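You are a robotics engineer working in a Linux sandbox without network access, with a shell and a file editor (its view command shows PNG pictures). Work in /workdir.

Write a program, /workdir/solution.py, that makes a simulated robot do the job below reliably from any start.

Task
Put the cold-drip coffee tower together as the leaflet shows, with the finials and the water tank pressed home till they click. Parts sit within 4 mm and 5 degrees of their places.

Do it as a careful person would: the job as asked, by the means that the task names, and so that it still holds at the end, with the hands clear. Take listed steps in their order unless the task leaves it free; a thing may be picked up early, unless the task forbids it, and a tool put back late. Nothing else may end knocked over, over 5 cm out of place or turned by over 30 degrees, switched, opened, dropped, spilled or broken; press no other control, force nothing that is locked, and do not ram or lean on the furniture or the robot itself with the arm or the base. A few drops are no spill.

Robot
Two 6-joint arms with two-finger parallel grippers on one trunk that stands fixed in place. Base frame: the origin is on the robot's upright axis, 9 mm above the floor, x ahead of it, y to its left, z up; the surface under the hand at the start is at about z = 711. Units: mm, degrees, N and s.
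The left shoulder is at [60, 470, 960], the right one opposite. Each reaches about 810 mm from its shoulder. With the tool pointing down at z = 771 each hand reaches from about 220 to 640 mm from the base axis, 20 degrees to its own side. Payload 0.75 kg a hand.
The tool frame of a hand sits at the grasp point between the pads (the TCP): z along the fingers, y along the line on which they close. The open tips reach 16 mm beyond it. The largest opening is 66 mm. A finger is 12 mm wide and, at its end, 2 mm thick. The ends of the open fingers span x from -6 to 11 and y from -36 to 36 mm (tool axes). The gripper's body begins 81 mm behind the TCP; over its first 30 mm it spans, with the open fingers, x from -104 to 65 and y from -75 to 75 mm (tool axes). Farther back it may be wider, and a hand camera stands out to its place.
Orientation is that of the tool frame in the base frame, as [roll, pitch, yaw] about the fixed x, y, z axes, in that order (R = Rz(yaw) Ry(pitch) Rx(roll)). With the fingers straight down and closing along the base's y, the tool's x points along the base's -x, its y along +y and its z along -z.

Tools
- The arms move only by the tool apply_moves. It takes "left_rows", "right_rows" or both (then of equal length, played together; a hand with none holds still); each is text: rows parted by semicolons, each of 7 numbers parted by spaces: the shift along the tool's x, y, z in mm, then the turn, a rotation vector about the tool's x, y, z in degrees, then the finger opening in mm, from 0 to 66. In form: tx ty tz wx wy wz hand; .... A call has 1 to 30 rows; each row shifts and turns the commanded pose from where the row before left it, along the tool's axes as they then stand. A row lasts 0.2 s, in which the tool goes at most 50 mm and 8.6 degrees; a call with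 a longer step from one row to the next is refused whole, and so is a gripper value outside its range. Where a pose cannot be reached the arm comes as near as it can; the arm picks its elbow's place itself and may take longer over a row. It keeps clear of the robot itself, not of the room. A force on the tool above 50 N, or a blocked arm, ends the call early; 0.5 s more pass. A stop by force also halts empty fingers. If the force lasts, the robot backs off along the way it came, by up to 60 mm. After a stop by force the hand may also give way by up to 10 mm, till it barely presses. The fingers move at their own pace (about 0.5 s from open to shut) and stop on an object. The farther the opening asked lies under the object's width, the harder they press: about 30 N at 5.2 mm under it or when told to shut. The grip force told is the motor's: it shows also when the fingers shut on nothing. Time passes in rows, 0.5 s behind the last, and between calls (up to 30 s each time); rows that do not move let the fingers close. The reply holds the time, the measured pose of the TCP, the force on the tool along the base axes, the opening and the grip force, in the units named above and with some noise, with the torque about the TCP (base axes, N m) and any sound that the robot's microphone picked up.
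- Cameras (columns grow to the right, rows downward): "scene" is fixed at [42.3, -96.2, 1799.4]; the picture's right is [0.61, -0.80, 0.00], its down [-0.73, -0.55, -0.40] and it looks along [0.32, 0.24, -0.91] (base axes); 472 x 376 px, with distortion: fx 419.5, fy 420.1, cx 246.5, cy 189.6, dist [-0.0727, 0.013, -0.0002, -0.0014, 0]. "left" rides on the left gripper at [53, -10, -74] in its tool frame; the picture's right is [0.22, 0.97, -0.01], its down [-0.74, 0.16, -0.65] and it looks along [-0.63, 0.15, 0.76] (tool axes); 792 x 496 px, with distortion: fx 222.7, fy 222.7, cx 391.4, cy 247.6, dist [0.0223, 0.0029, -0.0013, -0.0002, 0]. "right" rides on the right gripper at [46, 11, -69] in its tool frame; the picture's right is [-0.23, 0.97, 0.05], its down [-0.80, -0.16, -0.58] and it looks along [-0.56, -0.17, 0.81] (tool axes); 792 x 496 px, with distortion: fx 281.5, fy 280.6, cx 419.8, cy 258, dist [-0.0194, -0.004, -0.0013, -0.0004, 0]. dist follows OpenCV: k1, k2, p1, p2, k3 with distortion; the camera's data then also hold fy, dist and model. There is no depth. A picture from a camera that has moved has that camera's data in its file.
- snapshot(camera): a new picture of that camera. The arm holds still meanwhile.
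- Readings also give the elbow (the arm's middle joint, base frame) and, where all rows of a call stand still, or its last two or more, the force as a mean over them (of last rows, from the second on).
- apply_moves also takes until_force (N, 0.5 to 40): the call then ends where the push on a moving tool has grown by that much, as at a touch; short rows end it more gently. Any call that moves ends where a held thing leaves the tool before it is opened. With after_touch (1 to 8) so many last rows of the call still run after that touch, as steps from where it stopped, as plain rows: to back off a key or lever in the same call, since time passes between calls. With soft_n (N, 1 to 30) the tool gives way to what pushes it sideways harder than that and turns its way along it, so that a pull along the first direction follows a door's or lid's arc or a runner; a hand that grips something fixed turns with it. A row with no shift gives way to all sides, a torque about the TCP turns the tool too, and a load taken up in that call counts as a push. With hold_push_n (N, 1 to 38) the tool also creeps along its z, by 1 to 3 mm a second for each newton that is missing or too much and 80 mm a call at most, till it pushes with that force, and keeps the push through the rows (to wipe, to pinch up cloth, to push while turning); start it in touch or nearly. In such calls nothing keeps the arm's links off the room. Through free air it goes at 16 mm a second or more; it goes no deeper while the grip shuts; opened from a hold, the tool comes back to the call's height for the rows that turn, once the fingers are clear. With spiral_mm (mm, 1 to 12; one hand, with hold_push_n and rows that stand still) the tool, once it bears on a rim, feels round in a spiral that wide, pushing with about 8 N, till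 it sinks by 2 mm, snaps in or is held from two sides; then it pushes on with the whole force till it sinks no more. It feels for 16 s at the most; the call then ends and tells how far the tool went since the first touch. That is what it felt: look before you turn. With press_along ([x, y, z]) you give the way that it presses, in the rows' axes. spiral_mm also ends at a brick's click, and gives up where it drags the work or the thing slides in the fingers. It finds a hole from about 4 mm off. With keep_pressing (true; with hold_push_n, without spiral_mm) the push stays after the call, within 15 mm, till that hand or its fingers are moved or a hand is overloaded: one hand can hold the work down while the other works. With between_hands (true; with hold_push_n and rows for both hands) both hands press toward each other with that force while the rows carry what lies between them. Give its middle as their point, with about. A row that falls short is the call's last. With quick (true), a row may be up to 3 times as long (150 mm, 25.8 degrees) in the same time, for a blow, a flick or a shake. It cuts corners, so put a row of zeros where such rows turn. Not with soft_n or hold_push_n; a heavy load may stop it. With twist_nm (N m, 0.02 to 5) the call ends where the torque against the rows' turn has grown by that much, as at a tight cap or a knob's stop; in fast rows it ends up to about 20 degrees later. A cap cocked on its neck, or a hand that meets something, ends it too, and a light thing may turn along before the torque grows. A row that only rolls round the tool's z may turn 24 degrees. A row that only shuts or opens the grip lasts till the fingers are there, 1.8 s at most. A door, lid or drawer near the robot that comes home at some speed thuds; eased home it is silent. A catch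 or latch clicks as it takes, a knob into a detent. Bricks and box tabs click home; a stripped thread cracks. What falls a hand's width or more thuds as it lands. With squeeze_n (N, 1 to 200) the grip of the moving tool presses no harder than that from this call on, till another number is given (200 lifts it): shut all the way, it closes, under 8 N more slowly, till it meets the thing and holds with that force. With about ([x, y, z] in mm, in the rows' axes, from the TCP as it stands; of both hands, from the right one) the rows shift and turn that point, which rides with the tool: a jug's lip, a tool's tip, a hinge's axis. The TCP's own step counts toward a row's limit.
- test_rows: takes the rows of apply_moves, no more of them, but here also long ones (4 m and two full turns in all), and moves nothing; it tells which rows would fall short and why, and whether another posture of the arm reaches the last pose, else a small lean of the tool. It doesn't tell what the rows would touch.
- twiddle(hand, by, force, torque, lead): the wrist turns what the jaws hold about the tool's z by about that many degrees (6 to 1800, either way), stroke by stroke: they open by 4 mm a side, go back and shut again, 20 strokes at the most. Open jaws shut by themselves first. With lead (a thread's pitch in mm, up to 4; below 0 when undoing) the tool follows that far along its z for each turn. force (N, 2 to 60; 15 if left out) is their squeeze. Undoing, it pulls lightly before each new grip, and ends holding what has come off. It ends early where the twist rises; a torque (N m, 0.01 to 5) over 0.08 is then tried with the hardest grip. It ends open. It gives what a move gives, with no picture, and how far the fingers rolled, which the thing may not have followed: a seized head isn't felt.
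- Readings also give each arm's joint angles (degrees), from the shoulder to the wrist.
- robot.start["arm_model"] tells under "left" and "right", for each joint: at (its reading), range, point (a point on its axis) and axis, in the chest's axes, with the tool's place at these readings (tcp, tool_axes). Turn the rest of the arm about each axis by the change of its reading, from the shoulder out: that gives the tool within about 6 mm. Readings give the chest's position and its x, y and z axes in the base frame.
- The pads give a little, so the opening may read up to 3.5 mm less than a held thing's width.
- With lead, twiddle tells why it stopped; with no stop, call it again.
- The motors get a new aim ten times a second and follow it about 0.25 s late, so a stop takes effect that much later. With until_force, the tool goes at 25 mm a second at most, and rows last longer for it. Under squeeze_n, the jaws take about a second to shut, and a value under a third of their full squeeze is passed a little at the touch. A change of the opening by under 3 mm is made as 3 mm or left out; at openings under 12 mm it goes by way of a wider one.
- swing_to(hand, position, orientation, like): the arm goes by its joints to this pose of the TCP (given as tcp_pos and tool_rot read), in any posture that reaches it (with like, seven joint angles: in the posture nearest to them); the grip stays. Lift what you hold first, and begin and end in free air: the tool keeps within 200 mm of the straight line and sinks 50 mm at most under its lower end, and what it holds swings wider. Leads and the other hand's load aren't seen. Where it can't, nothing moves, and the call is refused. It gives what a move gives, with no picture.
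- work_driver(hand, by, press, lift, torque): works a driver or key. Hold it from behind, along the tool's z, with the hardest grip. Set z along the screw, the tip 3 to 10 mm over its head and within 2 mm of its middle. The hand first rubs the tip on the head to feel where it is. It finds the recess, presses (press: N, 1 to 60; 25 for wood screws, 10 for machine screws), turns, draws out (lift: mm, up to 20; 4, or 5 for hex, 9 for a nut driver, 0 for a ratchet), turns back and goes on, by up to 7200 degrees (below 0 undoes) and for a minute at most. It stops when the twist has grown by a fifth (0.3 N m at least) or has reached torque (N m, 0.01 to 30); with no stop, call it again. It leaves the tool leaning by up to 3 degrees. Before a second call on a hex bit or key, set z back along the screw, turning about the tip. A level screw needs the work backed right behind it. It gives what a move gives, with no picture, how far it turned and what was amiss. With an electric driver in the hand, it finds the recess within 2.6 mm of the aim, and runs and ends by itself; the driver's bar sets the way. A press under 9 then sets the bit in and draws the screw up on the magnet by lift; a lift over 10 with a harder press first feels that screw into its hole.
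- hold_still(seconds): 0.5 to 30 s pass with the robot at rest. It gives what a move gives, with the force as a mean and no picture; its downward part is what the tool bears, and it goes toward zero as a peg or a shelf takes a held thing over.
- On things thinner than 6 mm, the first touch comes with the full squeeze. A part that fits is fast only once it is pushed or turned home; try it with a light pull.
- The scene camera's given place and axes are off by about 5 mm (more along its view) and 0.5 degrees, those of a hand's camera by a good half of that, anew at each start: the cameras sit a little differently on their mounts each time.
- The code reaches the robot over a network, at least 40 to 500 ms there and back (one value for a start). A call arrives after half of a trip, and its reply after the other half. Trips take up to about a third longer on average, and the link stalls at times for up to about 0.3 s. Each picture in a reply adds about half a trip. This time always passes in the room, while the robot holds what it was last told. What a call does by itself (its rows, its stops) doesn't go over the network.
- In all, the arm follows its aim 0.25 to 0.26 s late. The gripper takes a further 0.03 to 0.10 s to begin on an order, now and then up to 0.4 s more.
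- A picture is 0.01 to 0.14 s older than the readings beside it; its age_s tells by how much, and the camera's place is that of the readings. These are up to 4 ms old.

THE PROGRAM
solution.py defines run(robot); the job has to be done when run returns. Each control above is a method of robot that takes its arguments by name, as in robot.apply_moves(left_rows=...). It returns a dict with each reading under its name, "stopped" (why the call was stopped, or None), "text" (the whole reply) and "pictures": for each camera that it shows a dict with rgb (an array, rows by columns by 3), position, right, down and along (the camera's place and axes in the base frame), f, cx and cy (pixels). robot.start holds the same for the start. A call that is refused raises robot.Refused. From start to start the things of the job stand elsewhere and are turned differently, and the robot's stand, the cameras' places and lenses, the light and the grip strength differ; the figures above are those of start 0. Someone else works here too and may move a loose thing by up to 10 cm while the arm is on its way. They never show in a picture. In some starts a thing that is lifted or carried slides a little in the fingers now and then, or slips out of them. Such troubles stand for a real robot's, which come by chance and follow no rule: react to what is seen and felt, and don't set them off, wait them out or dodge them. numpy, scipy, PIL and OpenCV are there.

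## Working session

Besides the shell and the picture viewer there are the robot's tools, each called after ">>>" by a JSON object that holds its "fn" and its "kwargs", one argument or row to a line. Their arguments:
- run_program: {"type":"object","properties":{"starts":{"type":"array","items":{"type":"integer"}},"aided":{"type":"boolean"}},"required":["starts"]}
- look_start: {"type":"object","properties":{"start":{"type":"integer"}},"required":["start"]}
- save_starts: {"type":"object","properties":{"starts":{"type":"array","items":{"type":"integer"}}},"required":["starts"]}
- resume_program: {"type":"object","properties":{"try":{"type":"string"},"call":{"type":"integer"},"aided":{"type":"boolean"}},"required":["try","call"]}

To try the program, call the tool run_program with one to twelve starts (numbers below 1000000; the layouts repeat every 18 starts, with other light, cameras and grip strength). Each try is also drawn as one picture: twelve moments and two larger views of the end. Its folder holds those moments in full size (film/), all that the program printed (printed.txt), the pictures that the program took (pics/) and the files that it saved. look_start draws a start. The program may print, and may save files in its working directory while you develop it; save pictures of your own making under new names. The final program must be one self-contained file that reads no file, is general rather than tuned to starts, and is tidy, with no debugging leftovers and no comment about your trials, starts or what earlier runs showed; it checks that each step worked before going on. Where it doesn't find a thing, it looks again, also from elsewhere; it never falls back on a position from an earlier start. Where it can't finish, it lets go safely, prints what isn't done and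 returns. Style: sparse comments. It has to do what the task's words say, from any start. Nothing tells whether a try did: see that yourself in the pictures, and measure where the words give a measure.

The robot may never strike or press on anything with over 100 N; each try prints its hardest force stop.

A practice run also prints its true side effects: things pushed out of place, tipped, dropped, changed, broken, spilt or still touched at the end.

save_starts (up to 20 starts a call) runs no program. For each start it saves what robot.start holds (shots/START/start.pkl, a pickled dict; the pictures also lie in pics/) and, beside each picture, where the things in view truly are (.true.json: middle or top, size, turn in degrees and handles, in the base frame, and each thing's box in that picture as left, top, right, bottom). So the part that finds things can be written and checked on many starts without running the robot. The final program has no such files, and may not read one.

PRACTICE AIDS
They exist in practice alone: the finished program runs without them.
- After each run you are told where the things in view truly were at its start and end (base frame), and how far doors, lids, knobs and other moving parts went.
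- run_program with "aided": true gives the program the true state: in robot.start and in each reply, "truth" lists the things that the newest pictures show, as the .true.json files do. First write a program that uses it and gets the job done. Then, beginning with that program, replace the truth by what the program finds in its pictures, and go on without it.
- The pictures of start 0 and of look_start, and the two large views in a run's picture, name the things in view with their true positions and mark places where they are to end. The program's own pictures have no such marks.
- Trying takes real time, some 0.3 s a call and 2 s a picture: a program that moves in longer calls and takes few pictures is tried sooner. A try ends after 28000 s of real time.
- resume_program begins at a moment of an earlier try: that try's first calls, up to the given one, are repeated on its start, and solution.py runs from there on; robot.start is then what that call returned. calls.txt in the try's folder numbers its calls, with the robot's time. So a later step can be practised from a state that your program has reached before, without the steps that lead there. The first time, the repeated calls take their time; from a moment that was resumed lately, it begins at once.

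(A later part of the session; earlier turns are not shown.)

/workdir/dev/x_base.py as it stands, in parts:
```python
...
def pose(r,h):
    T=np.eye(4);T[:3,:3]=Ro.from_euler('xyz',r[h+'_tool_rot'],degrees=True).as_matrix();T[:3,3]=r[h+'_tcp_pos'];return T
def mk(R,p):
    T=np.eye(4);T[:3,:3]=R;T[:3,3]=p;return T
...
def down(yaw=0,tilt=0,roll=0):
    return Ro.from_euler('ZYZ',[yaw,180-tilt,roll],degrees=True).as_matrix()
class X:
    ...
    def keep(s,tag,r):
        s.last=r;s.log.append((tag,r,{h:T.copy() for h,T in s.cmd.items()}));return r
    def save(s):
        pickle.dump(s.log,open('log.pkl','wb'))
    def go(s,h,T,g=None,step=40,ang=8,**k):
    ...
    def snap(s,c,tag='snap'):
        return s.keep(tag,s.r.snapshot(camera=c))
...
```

```bash
cd /workdir; ls -R runs/003_start14 | head -70; cut -c1-250 runs/003_start14/printed.txt; head -5 runs/003_start14/calls.txt | cut -c1-300
```

```text
runs/003_start14:
calls.txt
film
film.png
log.pkl
pics
printed.txt
solution.py

runs/003_start14/film:
00_0s.png
01_0s.png
02_4s.png
03_4s.png
04_4s.png
05_10s.png
06_10s.png
07_15s.png
08_15s.png
09_15s.png
10_18s.png
11_18s.png

runs/003_start14/pics:
000_left.json
000_left.png
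000_right.json
000_right.png
000_scene.json
000_scene.png
003_scene.json
003_scene.png
005_right.json
005_right.png
007_right.json
007_right.png
009_right.json
009_right.png
012_right.json
012_right.png
014_right.json
014_right.png
016_right.json
016_right.png
019_right.json
019_right.png
021_right.json
021_right.png
023_right.json
023_right.png
/workdir/runs/003_start14 ['Refused', 'start']
gflops 158.82710629162608
go left [ 300.  550. 1050.] err [ 2.8 -1.3 -2.9] [-0.7 -0.2 -0.3] F [3.1, 1.0, 1.0] None [] 2.1
go right [ 400. -300. 1050.] err [  1.2  -0.8 -11.9] [-1.06  1.24 -0.4 ] F [-0.4, 0.1, -2.2] None [] 4.1
go right [664.96 -34.45 981.74] err [-110.06 -112.75   27.06] [-1.52  8.86  3.07] F [-3.7, -3.5, -1.1] None [] 6.4
go right [ 765.4  -148.18  974.15] err [-194.6   -18.42   31.45] [-1.69  8.78  3.02] F [-2.2, -1.8, -0.8] None [] 7.5
go right [743.3  -20.78 974.15] err [-172.7  -142.72   31.95] [-1.5   8.54  3.25] F [-1.1, -0.4, 0.5] None [] 8.6
go right [721.2  106.62 974.15] err [-152.7  -266.52   32.05] [-1.37  8.49  3.28] F [0.0, -0.1, 0.0] None [] 9.7
go right [670.93  97.9  901.45] err [-161.53 -270.3    22.65] [-2.47  9.96  3.13] F [6.3, 5.7, 0.1] None [] 11.3
go right [693.03 -29.5  901.45] err [-156.03 -267.     22.85] [-1.89  9.9   3.07] F [5.8, 1.4, -0.4] None [] 13.0
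go right [ 715.13 -156.9   901.45] err [-151.53 -265.9    25.35] [-1.23  9.87  3.14] F [-2.3, -0.4, -1.5] None [] 14.7
go right [653.92 -36.28 844.9 ] err [-162.72 -273.12   33.8 ] [-1.63  9.8   3.13] F [5.0, 2.2, 0.5] None [] 16.4
go right [631.82  91.12 844.9 ] err [-172.22 -275.82   45.5 ] [-1.41  8.36  3.25] F [-4.2, -3.0, -0.5] None [] 18.1
taken
[{'name': 'tower base', 'centre': [338.0, -3.0, 727.0], 'size': [170.0, 170.0, 26.0], 'yaw': -94.0, 'tilt': 0, 'foot_top_z': [714.0, 740.0]}, {'name': 'cork coaster', 'centre': [255.0, -364.0, 720.0], 'size': [62.0, 62.0, 12.0], 'yaw': -103.0, 'tilt'
1 2.1 s apply_moves
2 4.1 s apply_moves
3 4.3 s snapshot
4 6.4 s apply_moves
5 6.6 s snapshot
```

View /workdir/runs/003_start14/film.png

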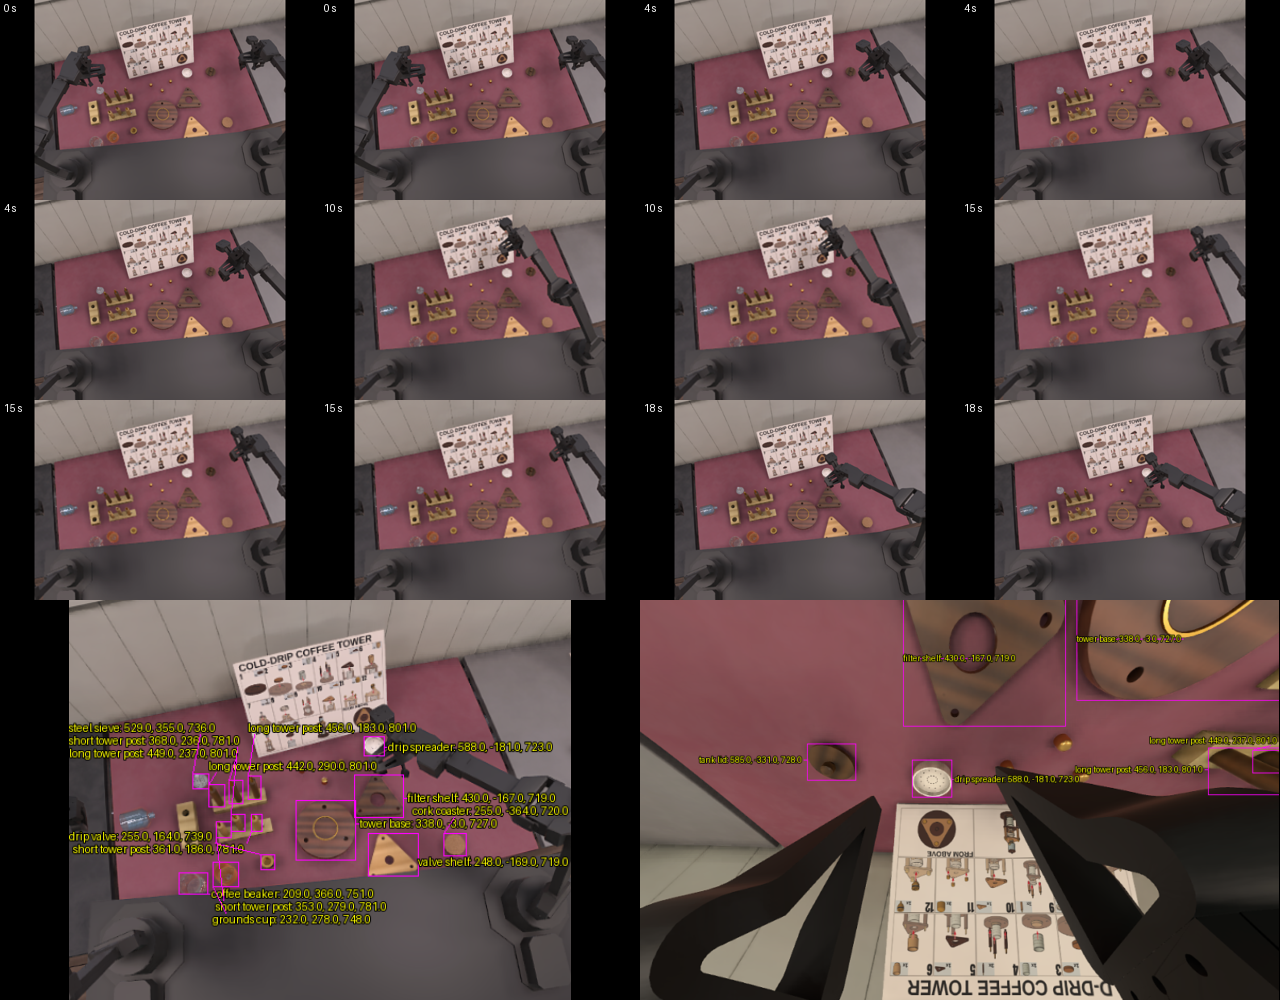

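```bash
cd /workdir; cat dev/x_base.py > solution.py; cat >> solution.py <<'E'
def run(robot):
    x=X(robot)
    try:
        x.go('left',mk(down(0),[300,550,1050]))
        x.go('right',mk(down(30),[400,-300,1050]))
        c=np.array([715,-20,830.]);n=np.array([-.8,-.14,.57]);u=np.array([.17,-.98,0]);w=np.cross(n,u)
        for h,L in [('right',[(150,90,70),(40,90,70),(40,10,70),(150,10,70),(80,-60,70)]),('left',[(-150,90,70),(-40,90,70),(-40,10,70),(-150,10,70),(-110,-50,70)])]:
            sh=np.array([60,470 if h=='left' else -470])
            for a,b,d in L:
                p=c+a*u+b*w+n*d
                yaw=np.degrees(np.arctan2(p[1]-sh[1],p[0]-sh[0]))
                x.go(h,mk(down(yaw*.7,60),p))
                r=x.snap(h)
            x.go(h,mk(down(yaw*.7,60),p+[-30,0,150]))
            x.go(h,mk(down(0),[400,sh[1],1050]))
    finally:
        x.save()
E
```

```text
(no output)
```

>>> {"fn": "run_program", "kwargs": {
  "starts": [14]
}}

```text
start 14: the program ran to its end; ended at 32 s after 26 calls; force stops 0; side effects: none; picture: runs/004_start14/film.png
truly, at the start (base frame, mm): tower base middle [338.0, -3.0, 727.0], turned -94.0 degrees; cork coaster middle [255.0, -364.0, 720.0], turned -103.0 degrees; coffee beaker middle [209.0, 366.0, 751.0], turned -159.0 degrees; long tower post middle [442.0, 290.0, 801.0], turned -83.0 degrees; short tower post middle [361.0, 186.0, 781.0], turned -80.0 degrees; long tower post middle [449.0, 237.0, 801.0], turned -83.0 degrees; short tower post middle [368.0, 236.0, 781.0], turned -87.0 degrees; long tower post middle [456.0, 183.0, 801.0], turned -83.0 degrees; short tower post middle [353.0, 279.0, 781.0], turned -83.0 degrees; filter shelf middle [430.0, -167.0, 719.0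], turned -93.0 degrees; valve shelf middle [248.0, -169.0, 719.0], turned -83.0 degrees; grounds cup middle [232.0, 278.0, 748.0], turned 166.0 degrees; steel sieve middle [529.0, 355.0, 736.0], turned 125.0 degrees; drip spreader middle [588.0, -181.0, 723.0], turned 172.0 degrees; drip valve middle [255.0, 164.0, 739.0], turned -55.0 degrees; tank lid middle [585.0, -331.0, 728.0], turned 156.0 degrees
truly, at the end (base frame, mm): tower base middle [338.0, -3.0, 727.0], turned -94.0 degrees; cork coaster middle [255.0, -364.0, 720.0], turned -103.0 degrees; coffee beaker middle [209.0, 366.0, 751.0], turned -159.0 degrees; long tower post middle [442.0, 290.0, 801.0], turned -83.0 degrees; short tower post middle [361.0, 186.0, 781.0], turned -80.0 degrees; long tower post middle [449.0, 237.0, 801.0], turned -83.0 degrees; short tower post middle [368.0, 236.0, 781.0], turned -87.0 degrees; long tower post middle [456.0, 183.0, 801.0], turned -83.0 degrees; short tower post middle [353.0, 279.0, 781.0], turned -83.0 degrees; filter shelf middle [430.0, -167.0, 719.0], turned -93.0 degrees; valve shelf middle [248.0, -169.0, 719.0], turned -83.0 degrees; grounds cup middle [232.0, 278.0, 748.0], turned 166.0 degrees; steel sieve middle [529.0, 355.0, 736.0], turned 125.0 degrees; drip spreader middle [588.0, -181.0, 723.0], turned 172.0 degrees; drip valve middle [255.0, 164.0, 739.0], turned -55.0 degrees; tank lid middle [585.0, -331.0, 728.0], turned 156.0 degrees
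go left [ 300.  550. 1050.] err [ 1.8 -0.2 -2.6] [-0.7  0.2  0. ] F [3.2, 0.7, 1.3] None [] 2.1
go right [ 400. -300. 1050.] err [  0.9  -0.8 -11.9] [-1.23  1.14 -0.29] F [-0.5, 0.0, -2.2] None [] 4.2
go right [ 734.77 -168.08  942.6 ] err [-2.17 -4.02 -0.3 ] [-0.93  0.44 -0.27] F [-5.6, -4.1, 0.4] None [] 6.9
go right [716.07 -60.28 942.6 ] err [ 0.73 -8.12 -0.2 ] [-0.69 -0.29 -0.59] F [-0.6, -1.2, 0.7] None [] 8.4
go right [671.39 -68.03 877.98] err [  0.31 -10.27 -27.78] [-1.47  1.32 -1.1 ] F [4.5, 4.8, -3.6] None [] 10.0
go right [ 690.09 -175.83  877.98] err [ -1.79  -6.97 -21.78] [-1.01  1.46 -0.28] F [4.2, 2.5, -4.6] None [] 11.5
go right [ 639.08 -114.01  821.43] err [ 3.62 -6.79  7.47] [ 0.07 -0.83 -0.34] F [0.9, 0.9, 0.8] None [] 13.0
go right [ 609.08 -114.01  971.43] err [  1.32  -5.69 -20.83] [-1.4   0.71 -0.33] F [2.8, 2.7, -2.0] None [] 14.8
go right [ 400. -470. 1050.] err [ -2.4  -3.7 -10. ] [ 0.2  0.6 -0.2] F [0.3, 0.4, -3.2] None [] 17.7
go left [683.77 125.92 942.6 ] err [-1.67  4.08  0.5 ] [0.4  0.49 0.46] F [-3.4, 2.5, 0.1] None [] 21.4
go left [702.47  18.12 942.6 ] err [-3.67 23.28  1.2 ] [ 0.23 -0.21  1.  ] F [-2.0, 1.5, 0.1] None [] 23.0
go left [657.79  10.37 877.98] err [ -5.19  24.33 -31.08] [1.52 1.93 1.14] F [5.6, -5.8, -3.4] None [] 24.4
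go left [639.09 118.17 877.98] err [ -5.99  19.63 -20.88] [0.79 1.3  1.23] F [3.7, -2.4, -2.7] None [] 25.9
go left [612.37  73.16 829.51] err [-5.17 20.75  1.69] [-0.    0.11  1.  ] F [-2.7, 2.2, 2.8] None [] 27.2
go left [582.37  73.16 979.51] err [ -4.27  20.55 -23.11] [1.56 1.03 0.82] F [1.7, -1.9, -2.0] None [] 28.9
go left [ 400.  470. 1050.] err [-11.1  14.8  -9.2] [-0.81  0.79  0.81] F [-0.1, 0.0, -1.6] None [] 32.0
```

```bash
cd /workdir; cat > dev/mont.py <<'E'
import sys,cv2,numpy as np,glob
def mont(ims,cols,out,scale=1,labels=None):
    ims=[cv2.resize(i,None,fx=scale,fy=scale,interpolation=cv2.INTER_AREA if scale<1 else cv2.INTER_CUBIC) for i in ims]
    H=max(i.shape[0] for i in ims);W=max(i.shape[1] for i in ims);rows=-(-len(ims)//cols)
    o=np.zeros((H*rows,W*cols,3),'u1')
    for k,i in enumerate(ims):
        o[k//cols*H:k//cols*H+i.shape[0],k%cols*W:k%cols*W+i.shape[1]]=i
        if labels: cv2.putText(o,str(labels[k]),(k%cols*W+3,k//cols*H+14),0,.45,(0,255,255),1)
    cv2.imwrite(out,o)
if __name__=='__main__':
    out,cols,scale=sys.argv[1],int(sys.argv[2]),float(sys.argv[3])
    fs=sys.argv[4:]
    mont([cv2.imread(f)[::-1,::-1] if ('left' in f or 'right' in f) else cv2.imread(f) for f in fs],cols,out,scale,[f.split('/')[-1][:-4] for f in fs])
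E
python3 dev/mont.py v/a.png 3 .8 $(ls runs/004*/pics/*.png | tail -10 | head -9)
```

```text
(no output)
```

View /workdir/v/a.png

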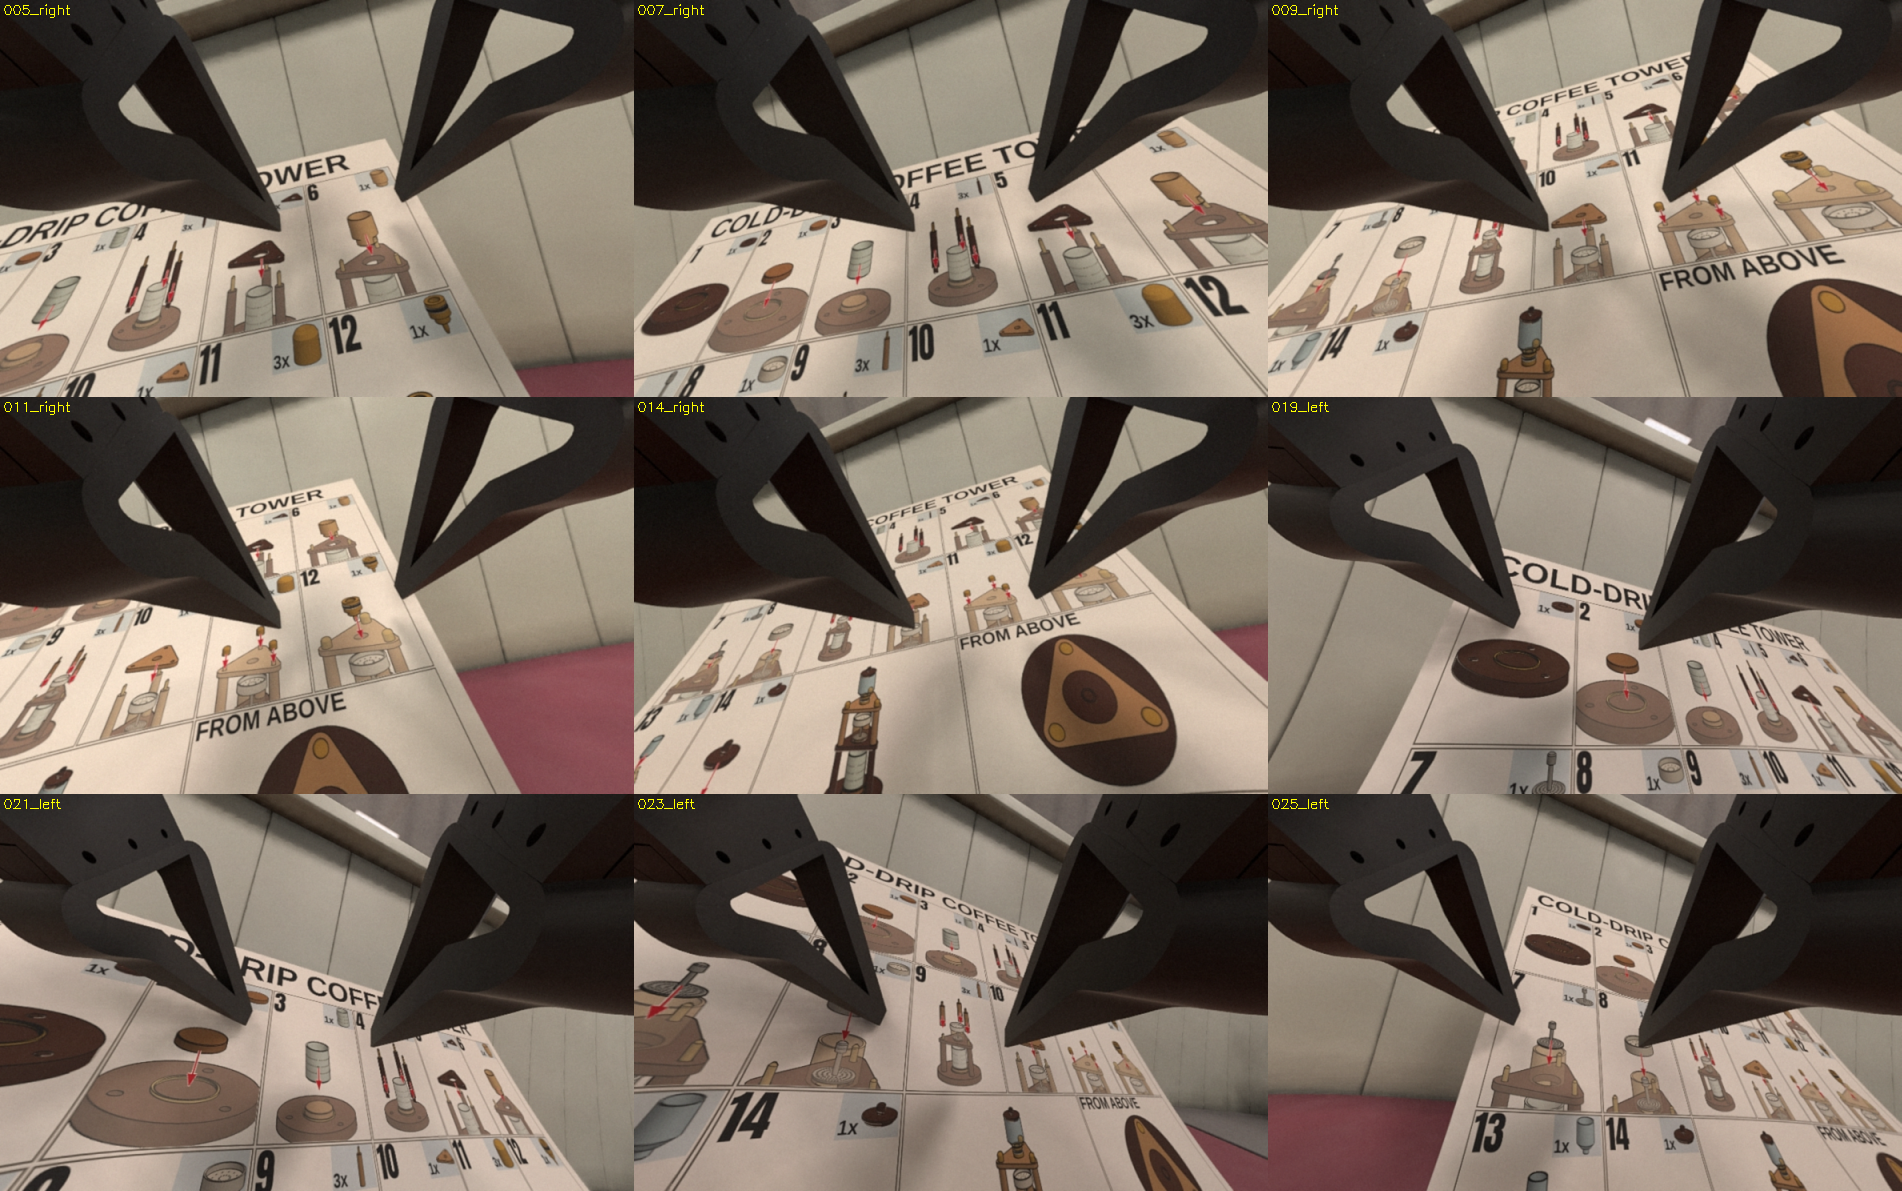

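```bash
cd /workdir; cat >> dev/x_base.py <<'E'
SH={'left':np.array([60,470,960.]),'right':np.array([60,-470,960.])}
L1,A1,L2,L3=305.94,np.arctan2(60,300),300.,199.7
def Rz(a): c,s=np.cos(a),np.sin(a);return np.array([[c,-s,0],[s,c,0],[0,0,1]])
def Ry(a): c,s=np.cos(a),np.sin(a);return np.array([[c,0,s],[0,1,0],[-s,0,c]])
def fk(h,q,full=False):
    q=np.radians(q);R1=Rz(q[0]);e=SH[h]+R1@Ry(q[1]+A1)[:,2]*L1
    R3=R1@Ry(q[1]+q[2]);w=e+R3[:,2]*L2;R4=R3@Rz(q[3]);R=R4@Ry(q[4])@Rz(q[5])
    T=mk(R,w+R[:,2]*L3)
    if full: return T,np.array([SH[h],SH[h],e,w,w,w]),np.array([[0,0,1],R1[:,1],R1[:,1],R3[:,2],R4[:,1],R[:,2]])
    return T
def ik(h,T):
    w=T[:3,3]-T[:3,2]*L3-SH[h];q0=np.arctan2(w[1],w[0]);r=np.hypot(w[0],w[1]);d=np.linalg.norm(w)
    a=np.arctan2(r,w[2])-np.arccos((L1*L1+d*d-L2*L2)/(2*L1*d));b=np.arctan2(r,w[2])+np.arccos((L2*L2+d*d-L1*L1)/(2*L2*d))
    M=(Rz(q0)@Ry(b)).T@T[:3,:3]
    return np.degrees([q0,a-A1,b-a+A1,np.arctan2(M[1,2],M[0,2]),np.arccos(M[2,2]),np.arctan2(M[2,1],-M[2,0])])
def jac(h,q):
    T,P,A=fk(h,q,True);return np.vstack([np.cross(A,T[:3,3]-P).T/1000,A.T])
E
python3 - <<'E'
import sys;sys.path.insert(0,'/workdir/dev')
from x_base import *
L=pickle.load(open('/workdir/runs/004_start14/log.pkl','rb'))
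for t,r,c in L[::3]:
  for h in SH:
    if h+'_tcp_pos' in r: print(t,h,ik(h,pose(r,h)),r[h+'_joint angles'])
print(L[3][1]['text']);print(L[4][1].keys())
print([r['text'][:300] for t,r,c in L if 'short' in r['text'] or 'reach' in r['text']])
E
cat dev/x_base.py > solution.py; cat >> solution.py <<'E'
def run(robot):
    x=X(robot)
    import builtins,io,contextlib
    try:
      print(robot.test_rows(right_rows='0 0 0 0 0 0 66'))
      print(robot.test_rows(right_rows='-400 0 0 0 0 0 66'))
      t=time.time()
      with contextlib.redirect_stdout(io.StringIO()):
        x.keep('still',robot.hold_still(seconds=1))
        x.go('right',x.cmd['right'])
        x.go('left',mk(down(0),[300,550,1050]))
        h='right'
        x.go(h,mk(down(55,30),[380,-50,1000]))
        q=ik(h,x.cmd[h])
        for j in range(6):
            for d in [.4]*6+[-.4]*12+[.4]*6:
                q[j]+=d*(1 if j<3 else 1.5);x.go(h,fk(h,q))
            x.keep('still',robot.hold_still(seconds=3))
        rng=np.random.default_rng(0)
        for i in range(60):
            x.go(h,fk(h,q+rng.normal(size=6)*(1 if i<30 else 3)))
            if i%10==0: x.keep('still',robot.hold_still(seconds=2))
      print(time.time()-t)
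    finally:
        x.save()
E
```

```text
start left [-23.34  10.54  84.58   0.13  85.59 -23.35] [23.3, 10.6, 0.0, 84.5, -0.1, 85.6, 23.3]
start right [ 0.12 20.86 90.89  0.   69.15  0.12] [0.1, 20.9, 0.0, 90.8, 0.0, 69.2, 0.1]
go left [ 18.91 -19.7  112.71  -0.6   87.4   18.94] [-18.9, -19.6, 0.0, 112.6, 0.6, 87.5, -19.0]
go right [ 26.23  51.2   49.76 -23.86  21.83  26.61] [26.2, 51.3, 0.0, 49.5, -23.5, 21.9, 26.2]
go left [ 18.91 -19.7  112.71  -0.6   87.4   18.94] [-18.9, -19.6, 0.0, 112.6, 0.6, 87.5, -19.0]
go right [ 27.04  48.55  72.01 -79.91   8.73  84.53] [27.1, 48.6, 0.0, 71.9, -79.8, 8.8, 84.4]
go left [-31.52  44.44  62.51  36.29  17.43 -40.89] [31.5, 44.5, 0.0, 62.4, -36.4, 17.5, 40.9]
go right [-0.96 -3.68 98.01  0.09 86.57 -0.66] [-0.9, -3.6, 0.0, 97.9, 0.1, 86.7, -0.7]
go left [ -33.38   43.75   81.65  106.33   11.41 -113.14] [33.4, 43.8, 0.0, 81.6, -106.3, 11.4, 113.0]
go right [-0.96 -3.68 97.99  0.09 86.59 -0.66] [-1.0, -3.6, 0.0, 97.9, 0.1, 86.7, -0.7]
time_s: 6.9
left_tcp_pos: [300.5, 550.2, 1047.2]
left_tool_rot: [-179.3, -0.2, 180.0]
left_force: [3.3, 0.6, 0.7]
left_torque: [-0.01, 0.12, 0.0]
left_grip_width: 66.1
left_grip_force: 0.3
left_joint angles: [-18.9, -19.6, 0.0, 112.6, 0.6, 87.5, -19.0]
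left_elbow: [17.9, 456.1, 1263.1]
right_tcp_pos: [732.6, -172.1, 942.3]
right_tool_rot: [-178.5, 59.3, -162.1]
right_force: [-5.6, -4.1, 0.4]
right_torque: [-0.05, 0.09, -0.05]
right_grip_width: 66.1
right_grip_force: 0.1
right_joint angles: [26.2, 51.3, 0.0, 49.5, -23.5, 21.9, 26.2]
right_elbow: [303.8, -349.8, 1101.0]
right joints allow a turn about the tool's z of: [150.0, -200.0]
chest position: [-0.0, 0.0, 959.9]
chest axes: [[1.0, 0.0, 0.0], [0.0, 1.0, 0.0], [0.0, 0.0, 1.0]]
dict_keys(['stopped', 'text', 'taken', 'pictures'])
['time_s: 8.4\nleft_tcp_pos: [300.5, 550.3, 1047.2]\nleft_tool_rot: [-179.3, -0.2, 180.0]\nleft_force: [3.3, 1.0, 1.7]\nleft_torque: [0.03, 0.07, 0.0]\nleft_grip_width: 66.1\nleft_grip_force: 0.0\nleft_joint angles: [-18.9, -19.6, 0.0, 112.6, 0.6, 87.5, -19.0]\nleft_elbow: [17.9, 456.1, 1263.1]\nright_tcp_pos:', 'time_s: 23.0\nleft_tcp_pos: [698.8, 41.4, 943.8]\nleft_tool_rot: [179.4, 60.1, 155.9]\nleft_force: [-2.0, 1.5, 0.1]\nleft_torque: [-0.02, -0.09, -0.04]\nleft_grip_width: 66.1\nleft_grip_force: 0.1\nleft_joint angles: [36.9, 69.5, 0.0, 14.1, -18.9, 38.6, 21.4]\nleft_elbow: [300.9, 289.1, 1008.8]\nleft hand ou']
```

>>> {"fn": "run_program", "kwargs": {
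  "starts": [14,32],
  "aided": true
}}

```text
start 14: the program ran to its end; ended at 231 s after 222 calls; force stops 0; side effects: none; picture: runs/005_start14/film.png
truly, at the start (base frame, mm): tower base middle [338.0, -3.0, 727.0], turned -94.0 degrees; cork coaster middle [255.0, -364.0, 720.0], turned -103.0 degrees; coffee beaker middle [209.0, 366.0, 751.0], turned -159.0 degrees; long tower post middle [442.0, 290.0, 801.0], turned -83.0 degrees; short tower post middle [361.0, 186.0, 781.0], turned -80.0 degrees; long tower post middle [449.0, 237.0, 801.0], turned -83.0 degrees; short tower post middle [368.0, 236.0, 781.0], turned -87.0 degrees; long tower post middle [456.0, 183.0, 801.0], turned -83.0 degrees; short tower post middle [353.0, 279.0, 781.0], turned -83.0 degrees; filter shelf middle [430.0, -167.0, 719.0], turned -93.0 degrees; valve shelf middle [248.0, -169.0, 719.0], turned -83.0 degrees; grounds cup middle [232.0, 278.0, 748.0], turned 166.0 degrees; steel sieve middle [529.0, 355.0, 736.0], turned 125.0 degrees; drip spreader middle [588.0, -181.0, 723.0], turned 172.0 degrees; drip valve middle [255.0, 164.0, 739.0], turned -55.0 degrees; tank lid middle [585.0, -331.0, 728.0], turned 156.0 degrees
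truly, at the end (base frame, mm): tower base middle [338.0, -3.0, 727.0], turned -94.0 degrees; cork coaster middle [255.0, -364.0, 720.0], turned -103.0 degrees; coffee beaker middle [209.0, 366.0, 751.0], turned -159.0 degrees; long tower post middle [442.0, 290.0, 801.0], turned -83.0 degrees; short tower post middle [361.0, 186.0, 781.0], turned -80.0 degrees; long tower post middle [449.0, 237.0, 801.0], turned -83.0 degrees; short tower post middle [368.0, 236.0, 781.0], turned -87.0 degrees; long tower post middle [456.0, 183.0, 801.0], turned -83.0 degrees; short tower post middle [353.0, 279.0, 781.0], turned -83.0 degrees; filter shelf middle [430.0, -167.0, 719.0], turned -93.0 degrees; valve shelf middle [248.0, -169.0, 719.0], turned -83.0 degrees; grounds cup middle [232.0, 278.0, 748.0], turned 166.0 degrees; steel sieve middle [529.0, 355.0, 736.0], turned 125.0 degrees; drip spreader middle [588.0, -181.0, 723.0], turned 172.0 degrees; drip valve middle [255.0, 164.0, 739.0], turned -55.0 degrees; tank lid middle [585.0, -331.0, 728.0], turned 156.0 degrees
ght hand would fall short': 'row 1 (row 1: the arm is stretched; short by 255.0 mm and 0.0 degrees; no clear posture reaches the last pose from here)', 'truth': [{'name': 'tower base', 'centre': [338.0, -3.0, 727.0], 'size': [170.0, 170.0, 26.0], 'yaw': -94.0, 'tilt': 0, 'foot_top_z': [714.0, 740.0]}, {'name': 'cork coaster', 'centre': [255.0, -364.0, 720.0], 'size': [62.0, 62.0, 12.0], 'yaw': -103.0, 'tilt': 0, 'foot_top_z': [714.0, 726.0]}, {'name': 'coffee beaker', 'centre': [209.0, 366.0, 751.0], 'size': [58.0, 58.0, 75.0], 'yaw': -159.0, 'tilt': 0, 'foot_top_z': [714.0, 788.0]}, {'name': 'long tower post', 'centre': [442.0, 290.0, 801.0], 'size': [21.0, 21.0, 158.0], 'yaw': -83.0, 'tilt': 0, 'foot_top_z':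 [722.0, 881.0]}, {'name': 'short tower post', 'centre': [361.0, 186.0, 781.0], 'size': [21.0, 21.0, 114.0], 'yaw': -80.0, 'tilt': 0, 'foot_top_z': [724.0, 838.0]}, {'name': 'long tower post', 'centre': [449.0, 237.0, 801.0], 'size': [21.0, 21.0, 158.0], 'yaw': -83.0, 'tilt': 0, 'foot_top_z': [722.0, 881.0]}, {'name': 'short tower post', 'centre': [368.0, 236.0, 781.0], 'size': [21.0, 21.0, 114.0], 'yaw': -87.0, 'tilt': 0, 'foot_top_z': [724.0, 838.0]}, {'name': 'long tower post', 'centre': [456.0, 183.0, 801.0], 'size': [21.0, 21.0, 158.0], 'yaw': -83.0, 'tilt': 0, 'foot_top_z': [722.0, 881.0]}, {'name': 'short tower post', 'centre': [353.0, 279.0, 781.0], 'size': [21.0, 21.0, 114.0], 'yaw': -83.0, 'tilt': 0, 'foot_top_z': [724.0, 838.0]}, {'name': 'filter shelf', 'centre': [430.0, -167.0, 719.0], 'size': [142.0, 127.0, 10.0], 'yaw': -93.0, 'tilt': 0, 'foot_top_z': [714.0, 724.0]}, {'name': 'valve shelf', 'centre': [248.0, -169.0, 719.0], 'size': [142.0, 127.0, 10.0], 'yaw': -83.0, 'tilt': 0, 'foot_top_z': [714.0, 724.0]}, {'name': 'grounds cup', 'centre': [232.0, 278.0, 748.0], 'size': [56.0, 56.0, 68.0], 'yaw': 166.0, 'tilt': 0, 'foot_top_z': [714.0, 782.0]}, {'name': 'steel sieve', 'centre': [529.0, 355.0, 736.0], 'size': [46.0, 46.0, 45.0], 'yaw': 125.0, 'tilt': 0, 'foot_top_z': [714.0, 759.0]}, {'name': 'drip spreader', 'centre': [588.0, -181.0, 723.0], 'size': [62.0, 62.0, 18.0], 'yaw': 172.0, 'tilt': 0, 'foot_top_z': [714.0, 731.0]}, {'name': 'drip valve', 'centre': [255.0, 164.0, 739.0], 'size': [35.0, 35.0, 50.0], 'yaw': -55.0, 'tilt': 0, 'foot_top_z': [714.0, 764.0]}, {'name': 'tank lid', 'centre': [585.0, -331.0, 728.0], 'size': [62.0, 62.0, 29.0], 'yaw': 156.0, 'tilt': 0, 'foot_top_z': [714.0, 743.0]}], 'pictures': {}}
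144.80157279968262

start 32: the program ran to its end; ended at 209 s after 222 calls; force stops 0; side effects: none; picture: runs/005_start32/film.png
truly, at the start (base frame, mm): tower base middle [338.0, -3.0, 727.0], turned -94.0 degrees; cork coaster middle [255.0, -364.0, 720.0], turned -103.0 degrees; coffee beaker middle [209.0, 366.0, 751.0], turned -159.0 degrees; long tower post middle [442.0, 290.0, 801.0], turned -83.0 degrees; short tower post middle [361.0, 186.0, 781.0], turned -80.0 degrees; long tower post middle [449.0, 237.0, 801.0], turned -83.0 degrees; short tower post middle [368.0, 236.0, 781.0], turned -87.0 degrees; long tower post middle [456.0, 183.0, 801.0], turned -83.0 degrees; short tower post middle [353.0, 279.0, 781.0], turned -83.0 degrees; filter shelf middle [430.0, -167.0, 719.0], turned -93.0 degrees; valve shelf middle [248.0, -169.0, 719.0], turned -83.0 degrees; grounds cup middle [232.0, 278.0, 748.0], turned 166.0 degrees; steel sieve middle [529.0, 355.0, 736.0], turned 125.0 degrees; drip spreader middle [588.0, -181.0, 723.0], turned 172.0 degrees; drip valve middle [255.0, 164.0, 739.0], turned -55.0 degrees; tank lid middle [585.0, -331.0, 728.0], turned 156.0 degrees
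truly, at the end (base frame, mm): tower base middle [338.0, -3.0, 727.0], turned -94.0 degrees; coffee beaker middle [209.0, 366.0, 751.0], turned -159.0 degrees; long tower post middle [442.0, 290.0, 801.0], turned -83.0 degrees; short tower post middle [361.0, 186.0, 781.0], turned -80.0 degrees; long tower post middle [449.0, 237.0, 801.0], turned -83.0 degrees; short tower post middle [368.0, 236.0, 781.0], turned -87.0 degrees; long tower post middle [456.0, 183.0, 801.0], turned -83.0 degrees; short tower post middle [353.0, 279.0, 781.0], turned -83.0 degrees; filter shelf middle [430.0, -167.0, 719.0], turned -93.0 degrees; valve shelf middle [248.0, -169.0, 719.0], turned -83.0 degrees; grounds cup middle [232.0, 278.0, 748.0], turned 166.0 degrees; steel sieve middle [529.0, 355.0, 736.0], turned 125.0 degrees; drip spreader middle [588.0, -181.0, 723.0], turned 172.0 degrees; drip valve middle [255.0, 164.0, 739.0], turned -55.0 degrees; tank lid middle [585.0, -331.0, 728.0], turned 156.0 degrees; brass finial middle [543.0, -73.0, 723.0], turned -76.0 degrees
ght hand would fall short': 'row 1 (row 1: the arm is stretched; short by 256.0 mm and 0.0 degrees; no clear posture reaches the last pose from here)', 'truth': [{'name': 'tower base', 'centre': [338.0, -3.0, 727.0], 'size': [170.0, 170.0, 26.0], 'yaw': -94.0, 'tilt': 0, 'foot_top_z': [714.0, 740.0]}, {'name': 'cork coaster', 'centre': [255.0, -364.0, 720.0], 'size': [62.0, 62.0, 12.0], 'yaw': -103.0, 'tilt': 0, 'foot_top_z': [714.0, 726.0]}, {'name': 'coffee beaker', 'centre': [209.0, 366.0, 751.0], 'size': [58.0, 58.0, 75.0], 'yaw': -159.0, 'tilt': 0, 'foot_top_z': [714.0, 788.0]}, {'name': 'long tower post', 'centre': [442.0, 290.0, 801.0], 'size': [21.0, 21.0, 158.0], 'yaw': -83.0, 'tilt': 0, 'foot_top_z':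 [722.0, 881.0]}, {'name': 'short tower post', 'centre': [361.0, 186.0, 781.0], 'size': [21.0, 21.0, 114.0], 'yaw': -80.0, 'tilt': 0, 'foot_top_z': [724.0, 838.0]}, {'name': 'long tower post', 'centre': [449.0, 237.0, 801.0], 'size': [21.0, 21.0, 158.0], 'yaw': -83.0, 'tilt': 0, 'foot_top_z': [722.0, 881.0]}, {'name': 'short tower post', 'centre': [368.0, 236.0, 781.0], 'size': [21.0, 21.0, 114.0], 'yaw': -87.0, 'tilt': 0, 'foot_top_z': [724.0, 838.0]}, {'name': 'long tower post', 'centre': [456.0, 183.0, 801.0], 'size': [21.0, 21.0, 158.0], 'yaw': -83.0, 'tilt': 0, 'foot_top_z': [722.0, 881.0]}, {'name': 'short tower post', 'centre': [353.0, 279.0, 781.0], 'size': [21.0, 21.0, 114.0], 'yaw': -83.0, 'tilt': 0, 'foot_top_z': [724.0, 838.0]}, {'name': 'filter shelf', 'centre': [430.0, -167.0, 719.0], 'size': [142.0, 127.0, 10.0], 'yaw': -93.0, 'tilt': 0, 'foot_top_z': [714.0, 724.0]}, {'name': 'valve shelf', 'centre': [248.0, -169.0, 719.0], 'size': [142.0, 127.0, 10.0], 'yaw': -83.0, 'tilt': 0, 'foot_top_z': [714.0, 724.0]}, {'name': 'grounds cup', 'centre': [232.0, 278.0, 748.0], 'size': [56.0, 56.0, 68.0], 'yaw': 166.0, 'tilt': 0, 'foot_top_z': [714.0, 782.0]}, {'name': 'steel sieve', 'centre': [529.0, 355.0, 736.0], 'size': [46.0, 46.0, 45.0], 'yaw': 125.0, 'tilt': 0, 'foot_top_z': [714.0, 759.0]}, {'name': 'drip spreader', 'centre': [588.0, -181.0, 723.0], 'size': [62.0, 62.0, 18.0], 'yaw': 172.0, 'tilt': 0, 'foot_top_z': [714.0, 731.0]}, {'name': 'drip valve', 'centre': [255.0, 164.0, 739.0], 'size': [35.0, 35.0, 50.0], 'yaw': -55.0, 'tilt': 0, 'foot_top_z': [714.0, 764.0]}, {'name': 'tank lid', 'centre': [585.0, -331.0, 728.0], 'size': [62.0, 62.0, 29.0], 'yaw': 156.0, 'tilt': 0, 'foot_top_z': [714.0, 743.0]}], 'pictures': {}}
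136.49011826515198
```

```bash
cd /workdir; cat > dev/plot.py <<'E'
import cv2,numpy as np
COL=[(200,0,0),(0,0,220),(0,150,0),(0,140,255),(180,0,180),(0,0,0),(150,150,0),(120,120,120)]
def plot(series,title='',W=480,H=320,lines=True):
    im=np.full((H,W,3),255,'u1');X=np.concatenate([np.asarray(s[0],float) for s in series]);Y=np.concatenate([np.asarray(s[1],float) for s in series])
    x0,x1,y0,y1=np.nanmin(X),np.nanmax(X),np.nanmin(Y),np.nanmax(Y)
    f=lambda x,y:(int(40+(x-x0)/(x1-x0+1e-9)*(W-50)),int(H-20-(y-y0)/(y1-y0+1e-9)*(H-40)))
    if y0<0<y1: cv2.line(im,f(x0,0),f(x1,0),(200,200,200))
    if x0<0<x1: cv2.line(im,f(0,y0),f(0,y1),(200,200,200))
    for k,s in enumerate(series):
        P=[f(a,b) for a,b in zip(*s) if np.isfinite(a+b)]
        for p in P: cv2.circle(im,p,2,COL[k%8],-1)
        if lines and P: cv2.polylines(im,[np.array(P)],False,COL[k%8])
    for t,p in [('%.3g'%y1,(0,22)),('%.3g'%y0,(0,H-20)),('%.3g'%x0,(40,H-4)),('%.3g'%x1,(W-45,H-4)),(title,(80,12))]: cv2.putText(im,t,p,0,.4,(0,0,0))
    return im
E
python3 - <<'E'
import sys;sys.path.insert(0,'/workdir/dev')
from x_base import *
from plot import plot
from mont import mont
ims=[];S=[[] for j in range(6)];S2=[[] for j in range(6)]
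for st in (14,32):
  L=pickle.load(open(f'/workdir/runs/005_start{st}/log.pkl','rb'));h='right'
  Q=np.array([ik(h,pose(r,h)) for t,r,c in L]);C=np.array([ik(h,c[h]) for t,r,c in L]);TQ=np.array([jac(h,q).T@np.r_[r[h+'_force'],r[h+'_torque']] for q,(t,r,c) in zip(Q,L)])
  print((Q-C)[:5])
  for j in range(6):
    a=4+25*j;S[j].append((C[a:a+26,j]-C[4,j],Q[a:a+26,j]-C[4,j]));S2[j].append(((Q-C)[4:,j],TQ[4:,j]))
    p=np.polyfit((Q-C)[4:,j],TQ[4:,j],1);print(j,p,np.std(np.polyval(p,(Q-C)[4:,j])-TQ[4:,j]))
  print([ (Q[i]-Q[i-1]).round(2).tolist() for i,l in enumerate(L) if l[0]=='still'][-5:])
mont([plot(s,f'q{j} vs cmd') for j,s in enumerate(S)]+[plot(s,f'tau{j} vs err',lines=False) for j,s in enumerate(S2)],3,'/workdir/v/a.png')
E
```

```text
[[ 0.    0.    0.    0.    0.    0.  ]
 [ 0.02 -0.01  0.01 -0.11 -0.1   0.06]
 [ 0.02 -0.01  0.01 -0.11 -0.1   0.06]
 [ 0.02 -0.01  0.01 -0.11 -0.1   0.06]
 [ 0.22 -0.61  1.07 -1.6   0.27  1.16]]
0 [ 0.28 -0.07] 0.2678032866100969
1 [ 0.3  -0.09] 0.5108203894864469
2 [1.89 0.  ] 0.5571395925557246
3 [0.05 0.08] 0.08269923946904427
4 [0.58 0.12] 0.4936109906313023
5 [ 0.03 -0.02] 0.022154843903794904
[[-0.02, -0.02, -0.01, 0.07, 0.12, -0.16], [-0.03, -0.0, -0.06, 0.02, -0.05, -0.21], [-0.03, -0.13, 0.14, -0.12, 0.09, 0.05], [0.01, 0.02, 0.11, 0.06, -0.03, 0.06], [0.05, 0.03, -0.0, -0.06, 0.14, -0.13]]
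[[ 0.    0.    0.    0.    0.    0.  ]
 [ 0.   -0.01 -0.01 -0.    0.02  0.  ]
 [ 0.   -0.01 -0.01 -0.    0.02  0.  ]
 [ 0.   -0.01 -0.01 -0.    0.02  0.  ]
 [ 0.06 -0.72  1.4  -1.29 -0.04  0.72]]
0 [ 0.11 -0.01] 0.2644058920663664
1 [0.27 0.03] 0.5185706906058829
2 [1.96 0.12] 0.6564113725436381
3 [0.04 0.07] 0.07883514127618273
4 [0.69 0.19] 0.5153385208467447
5 [ 0.02 -0.01] 0.024537037185804442
[[0.03, -0.05, 0.04, -0.1, 0.1, -0.0], [-0.0, 0.01, -0.17, -0.46, 0.02, 0.04], [-0.01, -0.02, 0.07, 0.0, 0.05, -0.01], [0.05, 0.01, 0.12, 0.09, -0.02, -0.02], [0.14, 0.05, 0.36, -0.22, 0.02, -0.13]]
```

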